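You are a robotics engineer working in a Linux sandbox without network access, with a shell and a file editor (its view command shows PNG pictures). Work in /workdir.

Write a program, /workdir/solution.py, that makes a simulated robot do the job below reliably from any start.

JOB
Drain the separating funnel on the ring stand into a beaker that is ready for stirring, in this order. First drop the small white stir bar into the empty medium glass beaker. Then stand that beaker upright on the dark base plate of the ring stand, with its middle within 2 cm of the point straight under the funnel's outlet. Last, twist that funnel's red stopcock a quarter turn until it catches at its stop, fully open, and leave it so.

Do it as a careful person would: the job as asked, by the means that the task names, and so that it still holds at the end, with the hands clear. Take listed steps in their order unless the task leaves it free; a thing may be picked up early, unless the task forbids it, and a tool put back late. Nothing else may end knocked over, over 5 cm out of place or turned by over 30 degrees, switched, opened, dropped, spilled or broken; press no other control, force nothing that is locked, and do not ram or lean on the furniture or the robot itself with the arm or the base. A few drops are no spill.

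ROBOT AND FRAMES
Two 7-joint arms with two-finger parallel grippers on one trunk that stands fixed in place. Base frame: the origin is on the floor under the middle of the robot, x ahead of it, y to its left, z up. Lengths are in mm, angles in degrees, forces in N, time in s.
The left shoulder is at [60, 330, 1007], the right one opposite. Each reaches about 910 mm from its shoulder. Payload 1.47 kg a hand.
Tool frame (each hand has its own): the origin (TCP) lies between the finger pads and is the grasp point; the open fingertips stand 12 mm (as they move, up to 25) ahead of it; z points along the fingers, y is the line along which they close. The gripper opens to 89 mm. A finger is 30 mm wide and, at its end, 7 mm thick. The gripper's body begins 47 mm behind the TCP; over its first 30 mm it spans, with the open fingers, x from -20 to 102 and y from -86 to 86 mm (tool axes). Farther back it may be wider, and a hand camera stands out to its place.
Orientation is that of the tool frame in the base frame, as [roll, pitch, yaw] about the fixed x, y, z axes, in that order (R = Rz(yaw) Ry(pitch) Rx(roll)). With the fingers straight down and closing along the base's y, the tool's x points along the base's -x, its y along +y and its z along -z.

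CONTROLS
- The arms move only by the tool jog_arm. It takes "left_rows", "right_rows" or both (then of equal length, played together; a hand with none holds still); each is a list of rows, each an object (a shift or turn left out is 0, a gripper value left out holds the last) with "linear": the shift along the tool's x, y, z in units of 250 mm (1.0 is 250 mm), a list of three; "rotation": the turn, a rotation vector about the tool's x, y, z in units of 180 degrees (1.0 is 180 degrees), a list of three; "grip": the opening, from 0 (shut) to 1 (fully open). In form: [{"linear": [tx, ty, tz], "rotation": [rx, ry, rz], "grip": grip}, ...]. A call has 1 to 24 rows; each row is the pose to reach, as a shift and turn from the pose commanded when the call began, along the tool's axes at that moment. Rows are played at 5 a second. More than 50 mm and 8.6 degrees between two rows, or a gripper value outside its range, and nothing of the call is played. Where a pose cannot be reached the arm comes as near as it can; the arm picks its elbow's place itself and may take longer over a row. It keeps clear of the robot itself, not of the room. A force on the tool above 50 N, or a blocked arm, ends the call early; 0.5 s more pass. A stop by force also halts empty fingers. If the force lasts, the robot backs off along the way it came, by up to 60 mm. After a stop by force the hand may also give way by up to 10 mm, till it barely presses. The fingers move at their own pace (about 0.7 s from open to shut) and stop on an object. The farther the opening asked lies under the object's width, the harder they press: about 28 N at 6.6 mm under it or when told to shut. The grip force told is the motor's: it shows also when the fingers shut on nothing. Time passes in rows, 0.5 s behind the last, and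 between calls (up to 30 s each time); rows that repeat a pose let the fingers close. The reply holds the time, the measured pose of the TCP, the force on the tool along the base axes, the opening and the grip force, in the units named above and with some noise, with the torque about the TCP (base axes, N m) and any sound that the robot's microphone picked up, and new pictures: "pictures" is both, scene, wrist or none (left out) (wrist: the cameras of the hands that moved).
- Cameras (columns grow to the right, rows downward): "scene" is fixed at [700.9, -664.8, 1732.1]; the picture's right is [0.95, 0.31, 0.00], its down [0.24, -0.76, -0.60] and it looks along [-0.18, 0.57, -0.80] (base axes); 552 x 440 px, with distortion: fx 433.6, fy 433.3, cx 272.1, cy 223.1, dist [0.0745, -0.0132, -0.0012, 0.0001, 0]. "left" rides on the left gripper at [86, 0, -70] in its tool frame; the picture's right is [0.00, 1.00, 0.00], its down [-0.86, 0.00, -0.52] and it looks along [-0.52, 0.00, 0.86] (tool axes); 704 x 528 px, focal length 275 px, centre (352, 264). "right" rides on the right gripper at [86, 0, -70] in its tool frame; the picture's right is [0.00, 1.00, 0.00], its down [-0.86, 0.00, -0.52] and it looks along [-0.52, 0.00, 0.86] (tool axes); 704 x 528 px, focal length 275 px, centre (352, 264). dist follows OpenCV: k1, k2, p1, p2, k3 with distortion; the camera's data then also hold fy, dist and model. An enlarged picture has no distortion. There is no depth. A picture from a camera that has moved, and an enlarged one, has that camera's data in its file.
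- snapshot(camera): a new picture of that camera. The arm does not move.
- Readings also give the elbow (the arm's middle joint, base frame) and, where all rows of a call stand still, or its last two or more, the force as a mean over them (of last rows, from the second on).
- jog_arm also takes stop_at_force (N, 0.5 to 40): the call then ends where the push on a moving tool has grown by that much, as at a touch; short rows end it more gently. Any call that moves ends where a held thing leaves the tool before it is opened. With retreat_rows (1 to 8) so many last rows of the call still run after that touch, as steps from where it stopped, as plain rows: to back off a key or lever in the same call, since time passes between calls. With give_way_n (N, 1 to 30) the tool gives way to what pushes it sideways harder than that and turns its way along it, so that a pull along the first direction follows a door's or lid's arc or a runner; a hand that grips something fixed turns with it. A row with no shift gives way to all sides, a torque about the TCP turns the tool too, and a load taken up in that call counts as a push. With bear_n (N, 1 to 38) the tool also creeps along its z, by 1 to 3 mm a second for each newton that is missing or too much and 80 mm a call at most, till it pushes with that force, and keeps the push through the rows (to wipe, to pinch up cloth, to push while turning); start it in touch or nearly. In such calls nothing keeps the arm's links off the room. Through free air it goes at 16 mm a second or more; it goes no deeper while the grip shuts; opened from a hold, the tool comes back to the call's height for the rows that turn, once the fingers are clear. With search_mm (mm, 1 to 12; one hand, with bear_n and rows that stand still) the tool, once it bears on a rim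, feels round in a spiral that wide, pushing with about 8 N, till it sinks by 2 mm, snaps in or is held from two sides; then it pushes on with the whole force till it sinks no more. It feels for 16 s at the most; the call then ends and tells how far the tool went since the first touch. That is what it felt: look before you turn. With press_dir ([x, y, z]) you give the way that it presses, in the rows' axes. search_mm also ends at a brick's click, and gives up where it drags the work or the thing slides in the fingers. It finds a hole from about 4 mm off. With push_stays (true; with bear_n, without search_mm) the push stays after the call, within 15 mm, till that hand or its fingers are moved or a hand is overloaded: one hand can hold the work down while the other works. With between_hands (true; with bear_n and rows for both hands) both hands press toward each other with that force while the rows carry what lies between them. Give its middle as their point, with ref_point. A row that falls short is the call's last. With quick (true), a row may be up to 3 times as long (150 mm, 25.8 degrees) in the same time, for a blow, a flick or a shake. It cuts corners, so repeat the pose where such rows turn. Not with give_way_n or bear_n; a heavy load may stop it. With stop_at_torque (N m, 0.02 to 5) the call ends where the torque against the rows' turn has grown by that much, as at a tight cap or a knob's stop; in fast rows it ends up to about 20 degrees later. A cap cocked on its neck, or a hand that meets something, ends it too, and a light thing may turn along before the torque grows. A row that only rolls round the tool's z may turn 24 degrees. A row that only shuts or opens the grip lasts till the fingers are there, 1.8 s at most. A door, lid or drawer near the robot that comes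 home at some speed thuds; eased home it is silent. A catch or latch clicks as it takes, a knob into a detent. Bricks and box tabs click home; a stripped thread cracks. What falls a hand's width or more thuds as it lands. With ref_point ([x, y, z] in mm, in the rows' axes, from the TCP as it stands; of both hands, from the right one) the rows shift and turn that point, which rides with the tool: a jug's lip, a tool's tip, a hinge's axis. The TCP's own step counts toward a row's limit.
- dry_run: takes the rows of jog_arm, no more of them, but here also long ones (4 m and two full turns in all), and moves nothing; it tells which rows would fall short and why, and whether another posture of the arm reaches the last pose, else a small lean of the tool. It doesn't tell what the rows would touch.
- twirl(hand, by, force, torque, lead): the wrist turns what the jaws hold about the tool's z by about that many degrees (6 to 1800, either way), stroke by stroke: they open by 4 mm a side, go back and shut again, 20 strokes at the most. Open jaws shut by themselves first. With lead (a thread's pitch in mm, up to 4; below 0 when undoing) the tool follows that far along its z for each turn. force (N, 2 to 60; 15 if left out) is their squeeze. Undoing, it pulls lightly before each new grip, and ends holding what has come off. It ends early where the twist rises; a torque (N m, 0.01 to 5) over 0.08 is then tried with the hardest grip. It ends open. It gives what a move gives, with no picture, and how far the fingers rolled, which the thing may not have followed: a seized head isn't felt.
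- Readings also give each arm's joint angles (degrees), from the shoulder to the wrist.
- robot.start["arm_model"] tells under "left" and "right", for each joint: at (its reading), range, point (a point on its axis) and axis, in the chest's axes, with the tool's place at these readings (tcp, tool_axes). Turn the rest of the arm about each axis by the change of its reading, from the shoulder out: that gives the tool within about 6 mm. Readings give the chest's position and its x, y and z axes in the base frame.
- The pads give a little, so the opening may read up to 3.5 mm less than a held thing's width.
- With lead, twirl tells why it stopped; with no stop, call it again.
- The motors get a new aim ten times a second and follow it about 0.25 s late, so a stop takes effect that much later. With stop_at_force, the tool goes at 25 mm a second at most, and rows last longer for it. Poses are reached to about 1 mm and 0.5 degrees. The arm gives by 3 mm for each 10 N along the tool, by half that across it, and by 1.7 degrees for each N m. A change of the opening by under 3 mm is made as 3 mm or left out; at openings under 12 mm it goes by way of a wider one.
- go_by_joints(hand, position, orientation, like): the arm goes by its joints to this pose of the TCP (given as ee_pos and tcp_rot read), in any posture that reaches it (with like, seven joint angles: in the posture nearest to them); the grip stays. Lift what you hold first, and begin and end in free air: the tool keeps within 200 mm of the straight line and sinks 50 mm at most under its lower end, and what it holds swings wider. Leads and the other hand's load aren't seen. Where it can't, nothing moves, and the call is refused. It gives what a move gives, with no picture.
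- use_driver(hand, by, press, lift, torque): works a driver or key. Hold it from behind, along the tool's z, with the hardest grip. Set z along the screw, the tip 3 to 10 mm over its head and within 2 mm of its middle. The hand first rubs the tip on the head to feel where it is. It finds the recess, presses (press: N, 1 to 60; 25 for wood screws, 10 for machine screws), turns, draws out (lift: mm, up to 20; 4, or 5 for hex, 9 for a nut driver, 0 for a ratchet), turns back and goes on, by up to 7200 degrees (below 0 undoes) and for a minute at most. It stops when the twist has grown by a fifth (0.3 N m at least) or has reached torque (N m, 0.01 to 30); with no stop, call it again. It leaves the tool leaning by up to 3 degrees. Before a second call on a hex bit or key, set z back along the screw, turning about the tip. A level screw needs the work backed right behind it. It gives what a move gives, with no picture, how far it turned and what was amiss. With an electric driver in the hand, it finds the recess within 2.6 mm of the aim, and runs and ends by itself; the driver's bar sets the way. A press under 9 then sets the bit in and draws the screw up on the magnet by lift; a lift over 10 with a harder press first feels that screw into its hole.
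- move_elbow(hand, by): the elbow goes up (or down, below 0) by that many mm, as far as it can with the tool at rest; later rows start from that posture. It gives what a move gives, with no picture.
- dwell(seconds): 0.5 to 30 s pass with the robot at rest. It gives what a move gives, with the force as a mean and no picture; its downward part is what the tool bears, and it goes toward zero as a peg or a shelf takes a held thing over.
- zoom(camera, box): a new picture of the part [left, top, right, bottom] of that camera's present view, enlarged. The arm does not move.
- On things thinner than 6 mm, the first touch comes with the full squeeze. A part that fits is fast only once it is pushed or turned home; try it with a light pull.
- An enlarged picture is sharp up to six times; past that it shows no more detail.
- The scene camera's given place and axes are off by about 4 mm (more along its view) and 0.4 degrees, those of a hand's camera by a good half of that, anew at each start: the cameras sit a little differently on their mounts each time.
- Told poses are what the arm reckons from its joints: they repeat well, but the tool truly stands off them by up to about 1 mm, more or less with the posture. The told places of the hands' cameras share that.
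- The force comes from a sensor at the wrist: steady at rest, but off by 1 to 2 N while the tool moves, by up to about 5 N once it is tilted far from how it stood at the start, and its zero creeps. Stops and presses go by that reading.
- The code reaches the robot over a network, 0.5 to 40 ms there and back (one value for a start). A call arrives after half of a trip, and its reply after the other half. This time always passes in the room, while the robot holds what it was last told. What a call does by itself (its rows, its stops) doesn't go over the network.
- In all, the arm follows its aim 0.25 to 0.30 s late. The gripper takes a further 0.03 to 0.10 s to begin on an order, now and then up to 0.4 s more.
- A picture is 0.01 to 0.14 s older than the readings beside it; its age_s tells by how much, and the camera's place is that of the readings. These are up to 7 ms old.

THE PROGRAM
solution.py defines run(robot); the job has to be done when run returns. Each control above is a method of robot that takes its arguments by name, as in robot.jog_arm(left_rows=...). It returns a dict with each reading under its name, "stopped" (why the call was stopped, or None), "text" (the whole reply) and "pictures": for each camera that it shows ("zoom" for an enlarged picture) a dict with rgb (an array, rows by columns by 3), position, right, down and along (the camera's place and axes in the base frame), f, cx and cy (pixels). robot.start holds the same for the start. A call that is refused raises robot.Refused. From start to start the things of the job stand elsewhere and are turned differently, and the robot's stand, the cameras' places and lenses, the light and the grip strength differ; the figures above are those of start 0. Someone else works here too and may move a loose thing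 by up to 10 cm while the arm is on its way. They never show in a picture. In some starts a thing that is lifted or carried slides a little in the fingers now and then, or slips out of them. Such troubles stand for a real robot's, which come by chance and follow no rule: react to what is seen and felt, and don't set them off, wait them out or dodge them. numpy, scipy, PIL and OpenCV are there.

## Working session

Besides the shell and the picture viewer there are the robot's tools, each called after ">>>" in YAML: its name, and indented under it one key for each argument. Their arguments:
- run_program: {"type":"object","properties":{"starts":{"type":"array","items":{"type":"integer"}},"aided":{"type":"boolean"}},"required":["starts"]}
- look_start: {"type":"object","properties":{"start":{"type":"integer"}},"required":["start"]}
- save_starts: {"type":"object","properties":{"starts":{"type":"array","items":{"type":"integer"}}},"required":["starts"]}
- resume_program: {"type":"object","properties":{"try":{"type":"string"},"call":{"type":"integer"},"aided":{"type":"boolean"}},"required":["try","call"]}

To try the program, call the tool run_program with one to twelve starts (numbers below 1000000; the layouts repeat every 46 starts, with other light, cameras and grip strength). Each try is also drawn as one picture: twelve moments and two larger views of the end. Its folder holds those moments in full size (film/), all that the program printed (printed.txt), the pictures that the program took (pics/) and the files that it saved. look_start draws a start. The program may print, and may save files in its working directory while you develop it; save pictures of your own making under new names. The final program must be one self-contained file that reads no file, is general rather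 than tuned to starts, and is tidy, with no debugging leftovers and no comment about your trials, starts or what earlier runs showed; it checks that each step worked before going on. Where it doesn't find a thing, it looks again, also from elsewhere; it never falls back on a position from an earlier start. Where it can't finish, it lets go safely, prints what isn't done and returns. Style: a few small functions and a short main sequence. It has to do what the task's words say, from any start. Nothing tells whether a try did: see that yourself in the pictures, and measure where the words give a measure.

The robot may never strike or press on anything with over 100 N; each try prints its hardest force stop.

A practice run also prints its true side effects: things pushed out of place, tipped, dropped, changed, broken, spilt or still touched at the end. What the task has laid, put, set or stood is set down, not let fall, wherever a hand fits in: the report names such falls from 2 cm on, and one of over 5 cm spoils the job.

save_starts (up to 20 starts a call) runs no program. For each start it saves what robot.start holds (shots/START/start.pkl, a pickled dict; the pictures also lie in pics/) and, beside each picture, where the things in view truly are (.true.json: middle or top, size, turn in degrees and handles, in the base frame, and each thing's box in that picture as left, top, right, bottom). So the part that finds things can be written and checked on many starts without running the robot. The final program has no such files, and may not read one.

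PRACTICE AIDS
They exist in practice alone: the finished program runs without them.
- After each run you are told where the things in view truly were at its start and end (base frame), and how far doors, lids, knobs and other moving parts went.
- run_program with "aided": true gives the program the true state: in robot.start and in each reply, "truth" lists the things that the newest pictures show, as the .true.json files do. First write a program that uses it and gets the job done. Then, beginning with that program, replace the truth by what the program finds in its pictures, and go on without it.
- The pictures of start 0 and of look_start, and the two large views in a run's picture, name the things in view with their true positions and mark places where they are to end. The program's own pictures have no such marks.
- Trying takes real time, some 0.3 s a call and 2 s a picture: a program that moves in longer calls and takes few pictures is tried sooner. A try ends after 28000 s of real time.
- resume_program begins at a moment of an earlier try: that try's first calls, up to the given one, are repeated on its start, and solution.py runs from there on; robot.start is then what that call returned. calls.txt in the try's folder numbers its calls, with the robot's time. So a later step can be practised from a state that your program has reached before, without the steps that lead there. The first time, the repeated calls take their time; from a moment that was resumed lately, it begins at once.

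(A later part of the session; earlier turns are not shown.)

```bash
cd /workdir && head -5 runs/035_start214/calls.txt | cut -c1-200; for s in 209 211 212 215; do echo == $s; ls runs/035_start$s; cat runs/035_start$s/printed.txt | head; done; echo; for s in 214 200 209 211 212 215; do d=$(ls -d runs/03[45]_start$s); echo "== $s"; awk '{ $1=""; print }' $d/calls.txt | grep -oE "(jog_arm|dry_run|go_by_joints|snapshot|zoom|dwell|move_elbow|twirl)" | cut -c1 | tr -d '\n'; echo; done
```

```text
1 3.5 s go_by_joints
2 5.2 s jog_arm
3 6.2 s dwell
4 6.3 s snapshot
5 6.3 s zoom
== 209
calls.txt
film
film.png
pics
printed.txt
solution.py
== 211
calls.txt
film
film.png
pics
printed.txt
solution.py
== 212
calls.txt
film
film.png
pics
printed.txt
solution.py
== 215
calls.txt
film
film.png
pics
printed.txt
solution.py

== 214
gjdszjdszjdszjdszjjjjdszjjjjdszjdszjdszjjjjjjjjjdszjjjjjjjjdszjjjjjjjjjjjjjdszjjjjjdsjjjdszjdszjjjjjjjjjdszjdszjdszjdszdszdszjdjjjjjjdsz
== 200
gjdszzjdszjdszjdszjjjjdszjjjjdszjdszjdszjjjjjjjjjdszjjjjjjjjdszjjjjjjjjjjjjjjjjdszjjjjdszjjjjjjdszjjjjjjjjjjjjjdszjjjjjdsjjjdszjdszjjjjjjjjjdszjdszjdszjdszdszdszjdjjjjjjdsz
== 209
gjdszjdszjdszjdszjjjjdszzzzzjjjjdszjdszjdszzzzzzzzzzzzjjjdszjdszjdszjjjjjjjjjdszjdszjdszjjjjjjjdszjjjjjjjjdszjjjjjjjjjjjjjdszjjjjjdsjjjdszjdszjjjjjjjjjdszjdszjdszjdszdszdszjdjjjjjjdsz
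== 211
gjdszzjdszjdszjdszjjjjdszjjjjdszjdszjdszjjjjjjjjjdszjjjjjjjjdszjjjjjjjjjjjjjjjjdszjjjjdszjjjjjjdszjjjjjjjjjjjjjdszjjjjjdsjjjdszjdszjjjjjjjjjdszjdszjdszjjjjjjjdszjdszjdszjdszdszdszjdjjjjjjdsz
== 212
gjdszzjdszjdszjdszjjjjdszjjjjdszjdszjdszjjjjjjjjjdszjjjjjjjjdszjjjjjjdszjjjjjjjjdszjjjjdszjjjjjjdszjjjjjjjjjjdszjjjjdszjjjjjjdszjjjjjjjjjjjjjdszjjjjjdsjjjdszjdszjjjjjjjjjdszjdszjdszjdszdszdszjdjjjjjjdsz
== 215
gjdszjdszjdszjdszjjjjdszjjjjdszjdszjdszjdszjdszjjjjjjjjjdszjjjjjjjjdszjjjjjjjjjjjjjjjjdszjjjjdszjdszjdszjjjjjjjjjdszjjjjjjjjdszjjjjjjjjjjjjjdszjjjjjdsjjjdszjdszjjjjjjjjjdszjdszjdszjdszdszdszjdjjjjjjdsz
```

```bash
cd /workdir && grep -nE "^def " solution.py | tail -40; sed -n '/^def run/,$p' solution.py
```

```text
315:def measure_handle(right, near):
326:def find_stand(right):
348:def edge_field(view, blur):
357:def outline_fit(view, field, curves):
366:def beaker_outline(view, feet):
376:def beaker_fit(view, places, leans):
391:def spot_beaker(hand, stand, near, reach=(130, 130)):
405:def find_beaker(right, stand):
415:def see_beaker(right, stand, near):
422:def capsule_parts(yaw):
434:def top_view(view, places):
440:def bar_likeness(view, places):
452:def bar_outline(ray, yaw):
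463:def bar_fit(view, near):
475:def spot_bar(left, stand, beaker, near, reach=(130, 130), expected=False):
491:def over_beaker(left, beaker, tilt):
497:def bar_inside(view, beaker):
508:def find_bar(left, stand, beaker):
528:def standoff(axes):
533:def beaker_grasp(right, stand, beaker):
548:def let_go_of_beaker(right):
556:def take_beaker(right, stand, beaker):
574:def carry_beaker(right, stand, beaker, goal):
593:def stand_beaker(right, stand, beaker, goal, tolerance):
604:def drop_tilt(left, stand, beaker):
616:def meeting_place(left, stand, beaker, bar):
624:def way_to_hub(stand, position):
629:def go_to_hub(left, stand):
636:def bar_pinches(left, bar, bar_yaw):
656:def bar_grasp(left, stand, beaker, bar, bar_yaw, margin, firm):
679:def take_bar(left, stand, beaker, found, margin):
704:def let_go_of_bar(left):
711:def dip_bar(left, beaker, tilt):
724:def drop_bar(left, stand, beaker):
743:def put_bar_in(left, right, stand):
772:def put_beaker_under(right, stand, beaker):
787:def twist_handle(right, handle, turned):
802:def open_stopcock(right, handle):
818:def get_ready(left):
825:def run(robot):
def run(robot):
    left, right = Hand(robot, "left"), Hand(robot, "right")
    to_do = ["the stir bar is not in the beaker", "the beaker is not under the outlet", "the stopcock is not open"]
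    try:
        get_ready(left)
        stand = find_stand(right)
        park(right, stand)
        beaker = put_bar_in(left, right, stand)
        to_do.pop(0)
        handle = put_beaker_under(right, stand, beaker)
        to_do.pop(0)
        open_stopcock(right, handle)
    except (GiveUp, robot.Refused) as reason:
        for hand, let_go in ((left, let_go_of_bar), (right, let_go_of_beaker)):
            if hand.holding:
                let_go(hand)
        print(f"Not done ({reason}): {'; '.join(to_do)}.")
```

View /workdir/runs/035_start212/film.png

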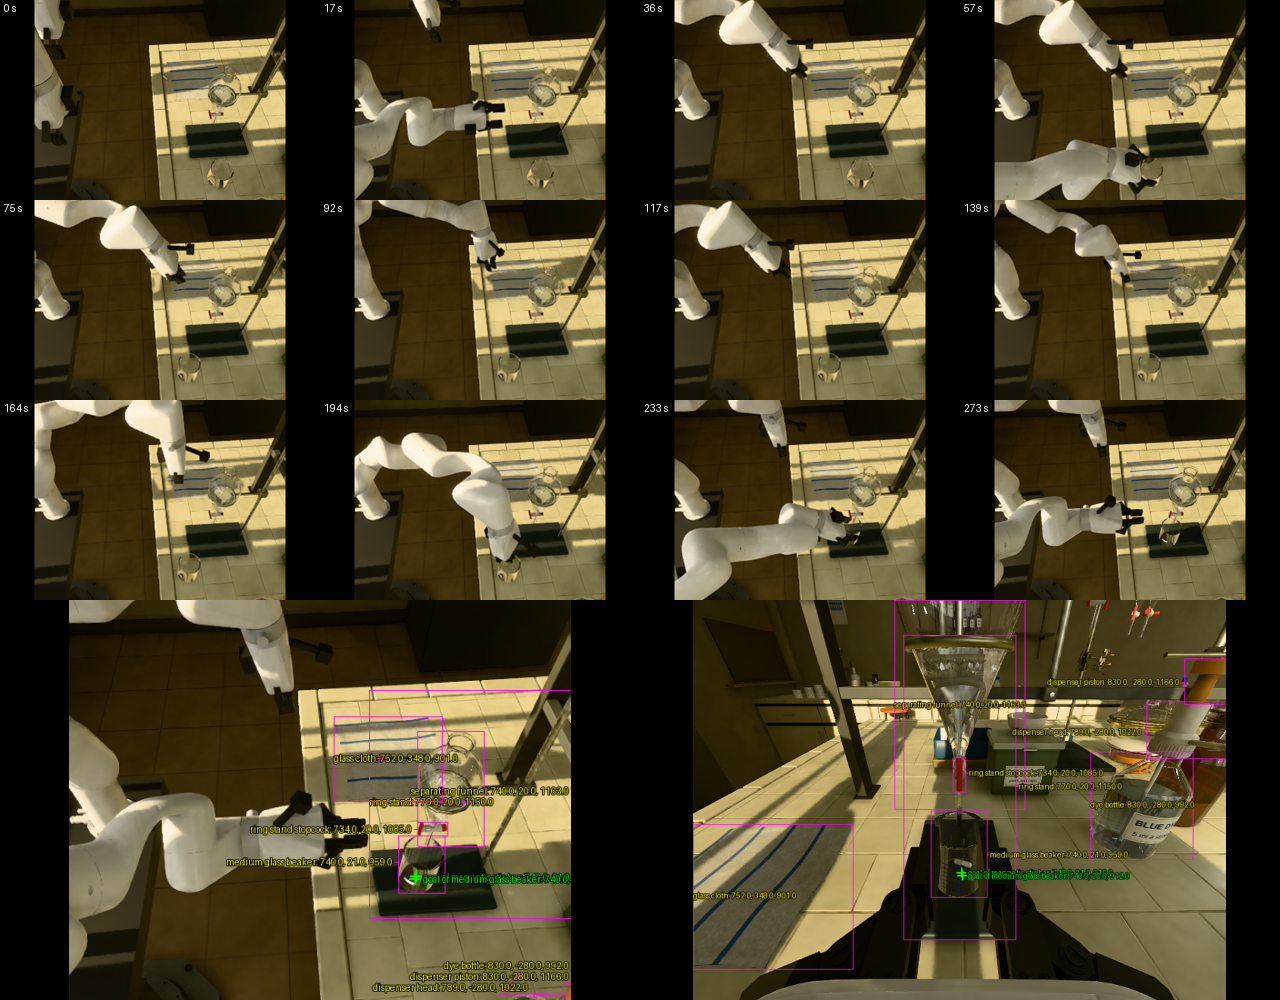

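View /workdir/runs/035_start215/film.png

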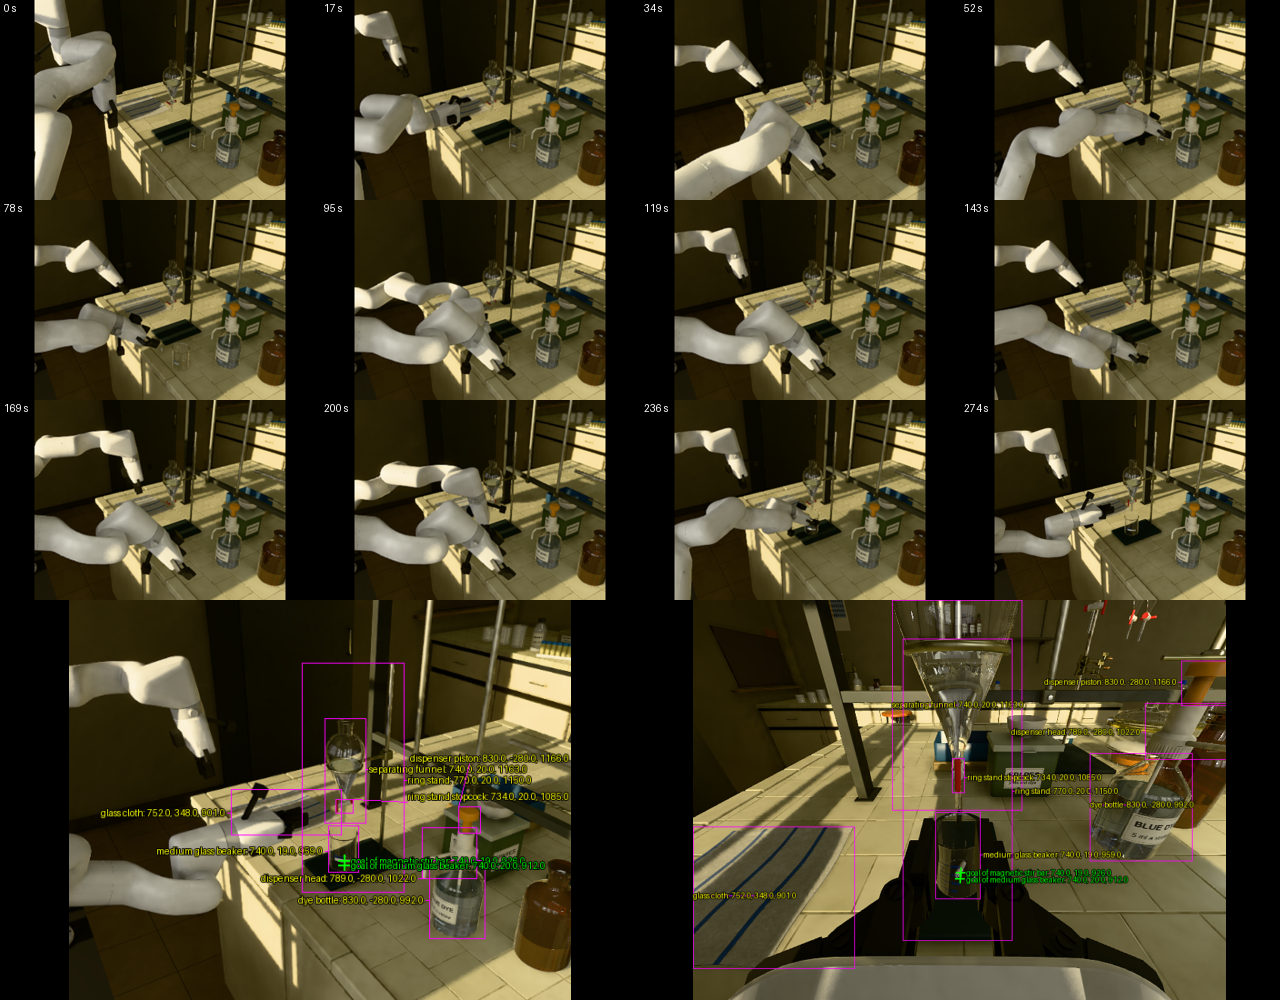

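```bash
cd /workdir && sed -n 545,785p solution.py
```

```text
    return min(options, key=lambda option: option[0])[1:]


def let_go_of_beaker(right):
    """Lower the beaker until it stands, if it is held; then open and back off."""
    if right.holding:
        right.touch(-(CARRY + 7) * UP)
    right.grip(FULL_OPENING)
    right.move(right.position + standoff(right.axes), step=20)


def take_beaker(right, stand, beaker):
    """Close in on the beaker, looking on the way, and grip it; return where it stood."""
    for attempt in range(9):
        for part in (1, .6) if attempt < 4 else (1,):       # the closer look may not show all of it
            position, axes = beaker_grasp(right, stand, beaker)
            right.move(position + part * standoff(axes), axes, opening=FULL_OPENING)
            expected, beaker = beaker, see_beaker(right, stand, beaker)
            if span(beaker, expected) > 12 * part or angle_between(axes, right.axes) > 5:
                break
        else:
            if right.move(position, axes, step=5, stop_at_force=5) and 60 < right.grip(0) < 76:
                return expected
            right.grip(FULL_OPENING)
            let_go_of_beaker(right)
            beaker = find_beaker(right, stand)
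    raise GiveUp("the beaker could not be gripped")


def carry_beaker(right, stand, beaker, goal):
    """Take the beaker, carry it low by way of the lane and set it down; return where it then stands."""
    beaker = take_beaker(right, stand, beaker)
    hold = right.axes.T @ (beaker - right.position)
    lane, turn_off = stand[0] + BEAKER_LANE, max(beaker[1], goal[1] - 130)
    way = [goal] if span(beaker, goal) < 40 else [(lane, beaker[1]), (lane, turn_off), goal]
    right.move(right.position + at_height(beaker, CARRY) - beaker, step=15)
    passed = []
    for foot in (at_height(point, CARRY) for point in way):
        passed.insert(0, (right.position, right.axes))
        axes = tool_axes(bearing(foot - right.shoulder) - 20, 55)
        if not (right.holding and right.move(foot - axes @ hold, axes, step=15, stop_at_force=4)):
            right.follow(passed, step=10)       # it has sunk in the fingers and met the plate
            break
    beaker = ground(stand, right.position + right.axes @ hold)
    let_go_of_beaker(right)
    return see_beaker(right, stand, beaker)


def stand_beaker(right, stand, beaker, goal, tolerance):
    """Stand the beaker at the goal, anew until it is seen there."""
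    for _ in range(8):
        beaker = carry_beaker(right, stand, beaker, goal)
        if span(beaker, goal) <= tolerance:
            return beaker
    raise GiveUp("the beaker could not be set down where it belongs")


# ---------------------------------------------------------------- handling the stir bar

def drop_tilt(left, stand, beaker):
    """Least tilt with which the left hand gets over the beaker; 90 if it doesn't."""
    def free(position, axes):
        way = [position, (position + at_height((stand[0] + LANE, beaker[1] + 130), 140)) / 2]
        return left.reaches(position, axes) and clearance(way, axes, HAND_BALLS, placed(UPRIGHTS, stand)).min() > 20
    for tilt in range(0, 34, 3):
        axes = tool_axes(bearing(beaker - left.shoulder), tilt, 180)
        if free(beaker + (BEAKER_HEIGHT + 20) * UP - 25 * axes[:, 2], axes) and free(*over_beaker(left, beaker, tilt)):
            return tilt
    return 90


def meeting_place(left, stand, beaker, bar):
    """Where the beaker should wait for the bar: where it is, or in the lane right of the base plate."""
    def cost(place):
        crowded = 2 * max(125 - span(place, bar), 0) + 2 * max(place[1] - stand[1] + 120, 0)
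        return max(drop_tilt(left, stand, place), 15) + crowded + 9 * (place is not beaker)
    return min([beaker] + [stand + [BEAKER_LANE, y, 0] for y in range(-125, -400, -30)], key=cost)


def way_to_hub(stand, position):
    """Corners of the level way from a position back to the lane, and along it to the hub."""
    return [np.array([stand[0] + LANE, y, position[2]]) for y in (position[1], stand[1] + HUB[1])]


def go_to_hub(left, stand):
    """Go to the hub and turn the camera ahead; tell whether nothing stopped it."""
    corners = way_to_hub(stand, left.position)
    return (all(left.move(corner, step=25) for corner in corners)
            and left.move(corners[-1], tool_axes(-10, 10, 180)))


def bar_pinches(left, bar, bar_yaw):
    """Ways to pinch the bar: cost, position, axes, opening, and whether it will be held by its flanks."""
    outward = bearing(bar - left.shoulder)
    for skew, spare in product(range(0, 360, 10), (12.5, 18)):
        turn = (bar_yaw + skew - outward + 180) % 360 - 180
        across = abs(np.sin(np.radians(skew)))
        opening = 2 * BAR_RADIUS + (BAR_LENGTH - 2 * BAR_RADIUS) * across + spare
        for tilt in (0, 8, 15, 22, 30, 37, 44, 50) if abs(turn) <= 110 else ():
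            axes = tool_axes(outward + turn, tilt, 180)
            toe = np.array([-np.interp(tilt, [0, 15, 40], [0, 6, 13]), 0, finger_reach(opening)])
            height = bar[2] + 1 - COUNTER - (axes @ [-15, 0, toe[2]])[2]
            for aside in (0, -4, 4, -8, 8) if tilt == 0 else (0,):
                position = at_height(bar + aside * heading(outward + turn) - axes @ toe, height)
                square = skew % 180 == 0 and tilt <= 22
                cost = (40 * (not square) + 1.5 * min(skew % 90, -skew % 90) + 8 * across + .5 * tilt + abs(aside)
                        + abs(turn) / 20 - spare)
                if left.reaches(position, axes) and left.reaches(position - HOVER * axes[:, 2], axes):
                    yield cost, position, axes, opening, square


def bar_grasp(left, stand, beaker, bar, bar_yaw, margin, firm):
    """The best pinch whose whole way from the hub is free, with the fingers `margin` mm from any step.

    With `firm` the hand keeps its present direction if it can.
    """
    steps, glass = placed([EDGE, PLATE], stand), placed([0, 0, 0, 0, 0, 70, 38], beaker)
    boxes = np.vstack([steps[steps[:, 5] > bar[2] + 1], placed(UPRIGHTS, stand), glass])
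    options = []
    for cost, position, axes, opening, square in bar_pinches(left, bar, bar_yaw):
        balls, hover = hand_balls(opening), position - HOVER * axes[:, 2]
        corners = [position, hover, *way_to_hub(stand, hover)]
        gaps = clearance(np.linspace(corners[:-1], corners[1:], 6), axes, balls, boxes)
        fingers, body = gaps[balls[:, 3] == 0].min(), gaps[balls[:, 3] > 0].min()
        on_cloth = clearance(position, axes, balls, placed(CLOTH, stand)).min() < 3
        if fingers > 0 and body > 3:
            cost += 20 * max(margin - fingers, 0) + 4 * max(18 - body, 0) + 12 * on_cloth
            cost += angle_between(axes, left.axes) * (2 if firm else 1 / 15)
            options.append((cost, position, axes, opening, square))
    if not options:
        raise GiveUp("the stir bar cannot be reached")
    return min(options, key=lambda option: option[0])[1:]


def take_bar(left, stand, beaker, found, margin):
    """Pinch the bar and bring it to the hub; tell whether it is held there by its flanks."""
    for looks in range(5):
        position, axes, opening, square = bar_grasp(left, stand, beaker, *found, margin, firm=looks > 1)
        hover = position - HOVER * axes[:, 2]
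        if looks and span(hover, left.position) < 20 and angle_between(axes, left.axes) < 25:
            break
        go_to_hub(left, stand)
        for corner in way_to_hub(stand, hover)[::-1] + [hover]:
            left.move(corner, axes, opening=opening)
        found = spot_bar(left, stand, beaker, found[0], expected=True)
        if not found:
            return False
    else:
        return False
    left.move(hover, axes, opening=opening)
    left.move(position + 12 * UP, axes, step=15, stop_at_force=5)
    left.touch(-16 * UP)
    if left.position[2] < position[2] + 2.5:    # else a finger has come down on something
        left.move(left.position + UP)
        left.grip(0)
    left.move(hover, step=8)
    return left.holding and go_to_hub(left, stand) and left.holding and square and left.opening < 12


def let_go_of_bar(left):
    """Lay the bar down under the hand."""
    left.touch((COUNTER + 15 - left.position[2]) * UP, step=2.5)
    left.grip(left.opening + 14)
    left.move(left.position + HOVER * UP, step=10)


def dip_bar(left, beaker, tilt):
    """Lower the bar into the beaker and draw the fingers out; tell whether it got past the rim and was let go."""
    along, depth = left.axes[:, 2], np.interp(tilt, [12, 30], [44, 24])
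    at_rim = beaker + BEAKER_HEIGHT * UP - depth / 4 * along * [1, 1, 0] - finger_reach(0) * along
    left.move(at_rim - 15 * along)
    left.touch((15 + depth) * along, step=4)
    inside = (left.position - at_rim) @ along > 8
    if inside:
        left.grip(17)
    left.move(at_rim - 25 * along, step=15)
    return inside


def drop_bar(left, stand, beaker):
    """Bring the bar from the hub into the beaker; tell whether it is then seen inside."""
    tilt = drop_tilt(left, stand, beaker)
    if tilt == 90:
        return False
    axes = tool_axes(bearing(beaker - left.shoulder), tilt, 180)
    tip, sideways, lane = finger_reach(0) * axes[:, 2], tool_axes(-60, max(tilt, 10), 180), stand[0] + LANE
    way = [(at_height(stand + HUB, 55), sideways), (at_height((lane, beaker[1] + 170), 55), sideways),
           (at_height((lane, beaker[1] + 130), 140), sideways), (beaker + (BEAKER_HEIGHT + 20) * UP - tip, axes)]
    if not left.follow(way, step=20):
        return False
    expected, beaker = beaker, spot_beaker(left, stand, beaker)
    if beaker is None or span(beaker, expected) > 20 or not dip_bar(left, beaker, tilt):
        left.follow(way[::-1], step=20)
        return False
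    left.move(*over_beaker(left, beaker, tilt))
    return bar_inside(left.look(), beaker)


def put_bar_in(left, right, stand):
    """Get the bar into the beaker; return where the beaker stands.

    A bar that could only be pinched askew is laid down at the hub and taken again from there.
    """
    for attempt in range(12):
        beaker = find_beaker(right, stand)
        park(right, stand)
        found = find_bar(left, stand, beaker)
        if span(found[0], beaker) < BEAKER_RADIUS:
            park(left, stand)
            return beaker
        place = meeting_place(left, stand, beaker, found[0])
        if left.position[1] < stand[1] + HUB[1]:
            park(left, stand)
        if place is not beaker:
            beaker = stand_beaker(right, stand, beaker, place, 12)
            park(right, stand)
        done = take_bar(left, stand, beaker, found, 4 + attempt % 3 * 2) and drop_bar(left, stand, beaker)
        if left.holding:
            let_go_of_bar(left)
        park(left, stand)
        if done:
            return beaker
    raise GiveUp("the stir bar could not be put into the beaker")


# ---------------------------------------------------------------- the stopcock

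def put_beaker_under(right, stand, beaker):
    """Stand the beaker under the outlet; return the middle of the handle, with the hand in front of it."""
    for _ in range(4):
        beaker = stand_beaker(right, stand, beaker, ground(stand, stand), 8)
        handle = measure_handle(right, stand + HANDLE)
        beaker = spot_beaker(right, stand, beaker)
        if handle is not None and beaker is not None and span(beaker, handle - HANDLE) < 12:
            return handle
        park(right, stand)
        stand = find_stand(right) if handle is None else at_height(handle - HANDLE, 0)
        park(right, stand)
        beaker = find_beaker(right, stand)
    raise GiveUp("the beaker does not stay under the outlet")
```

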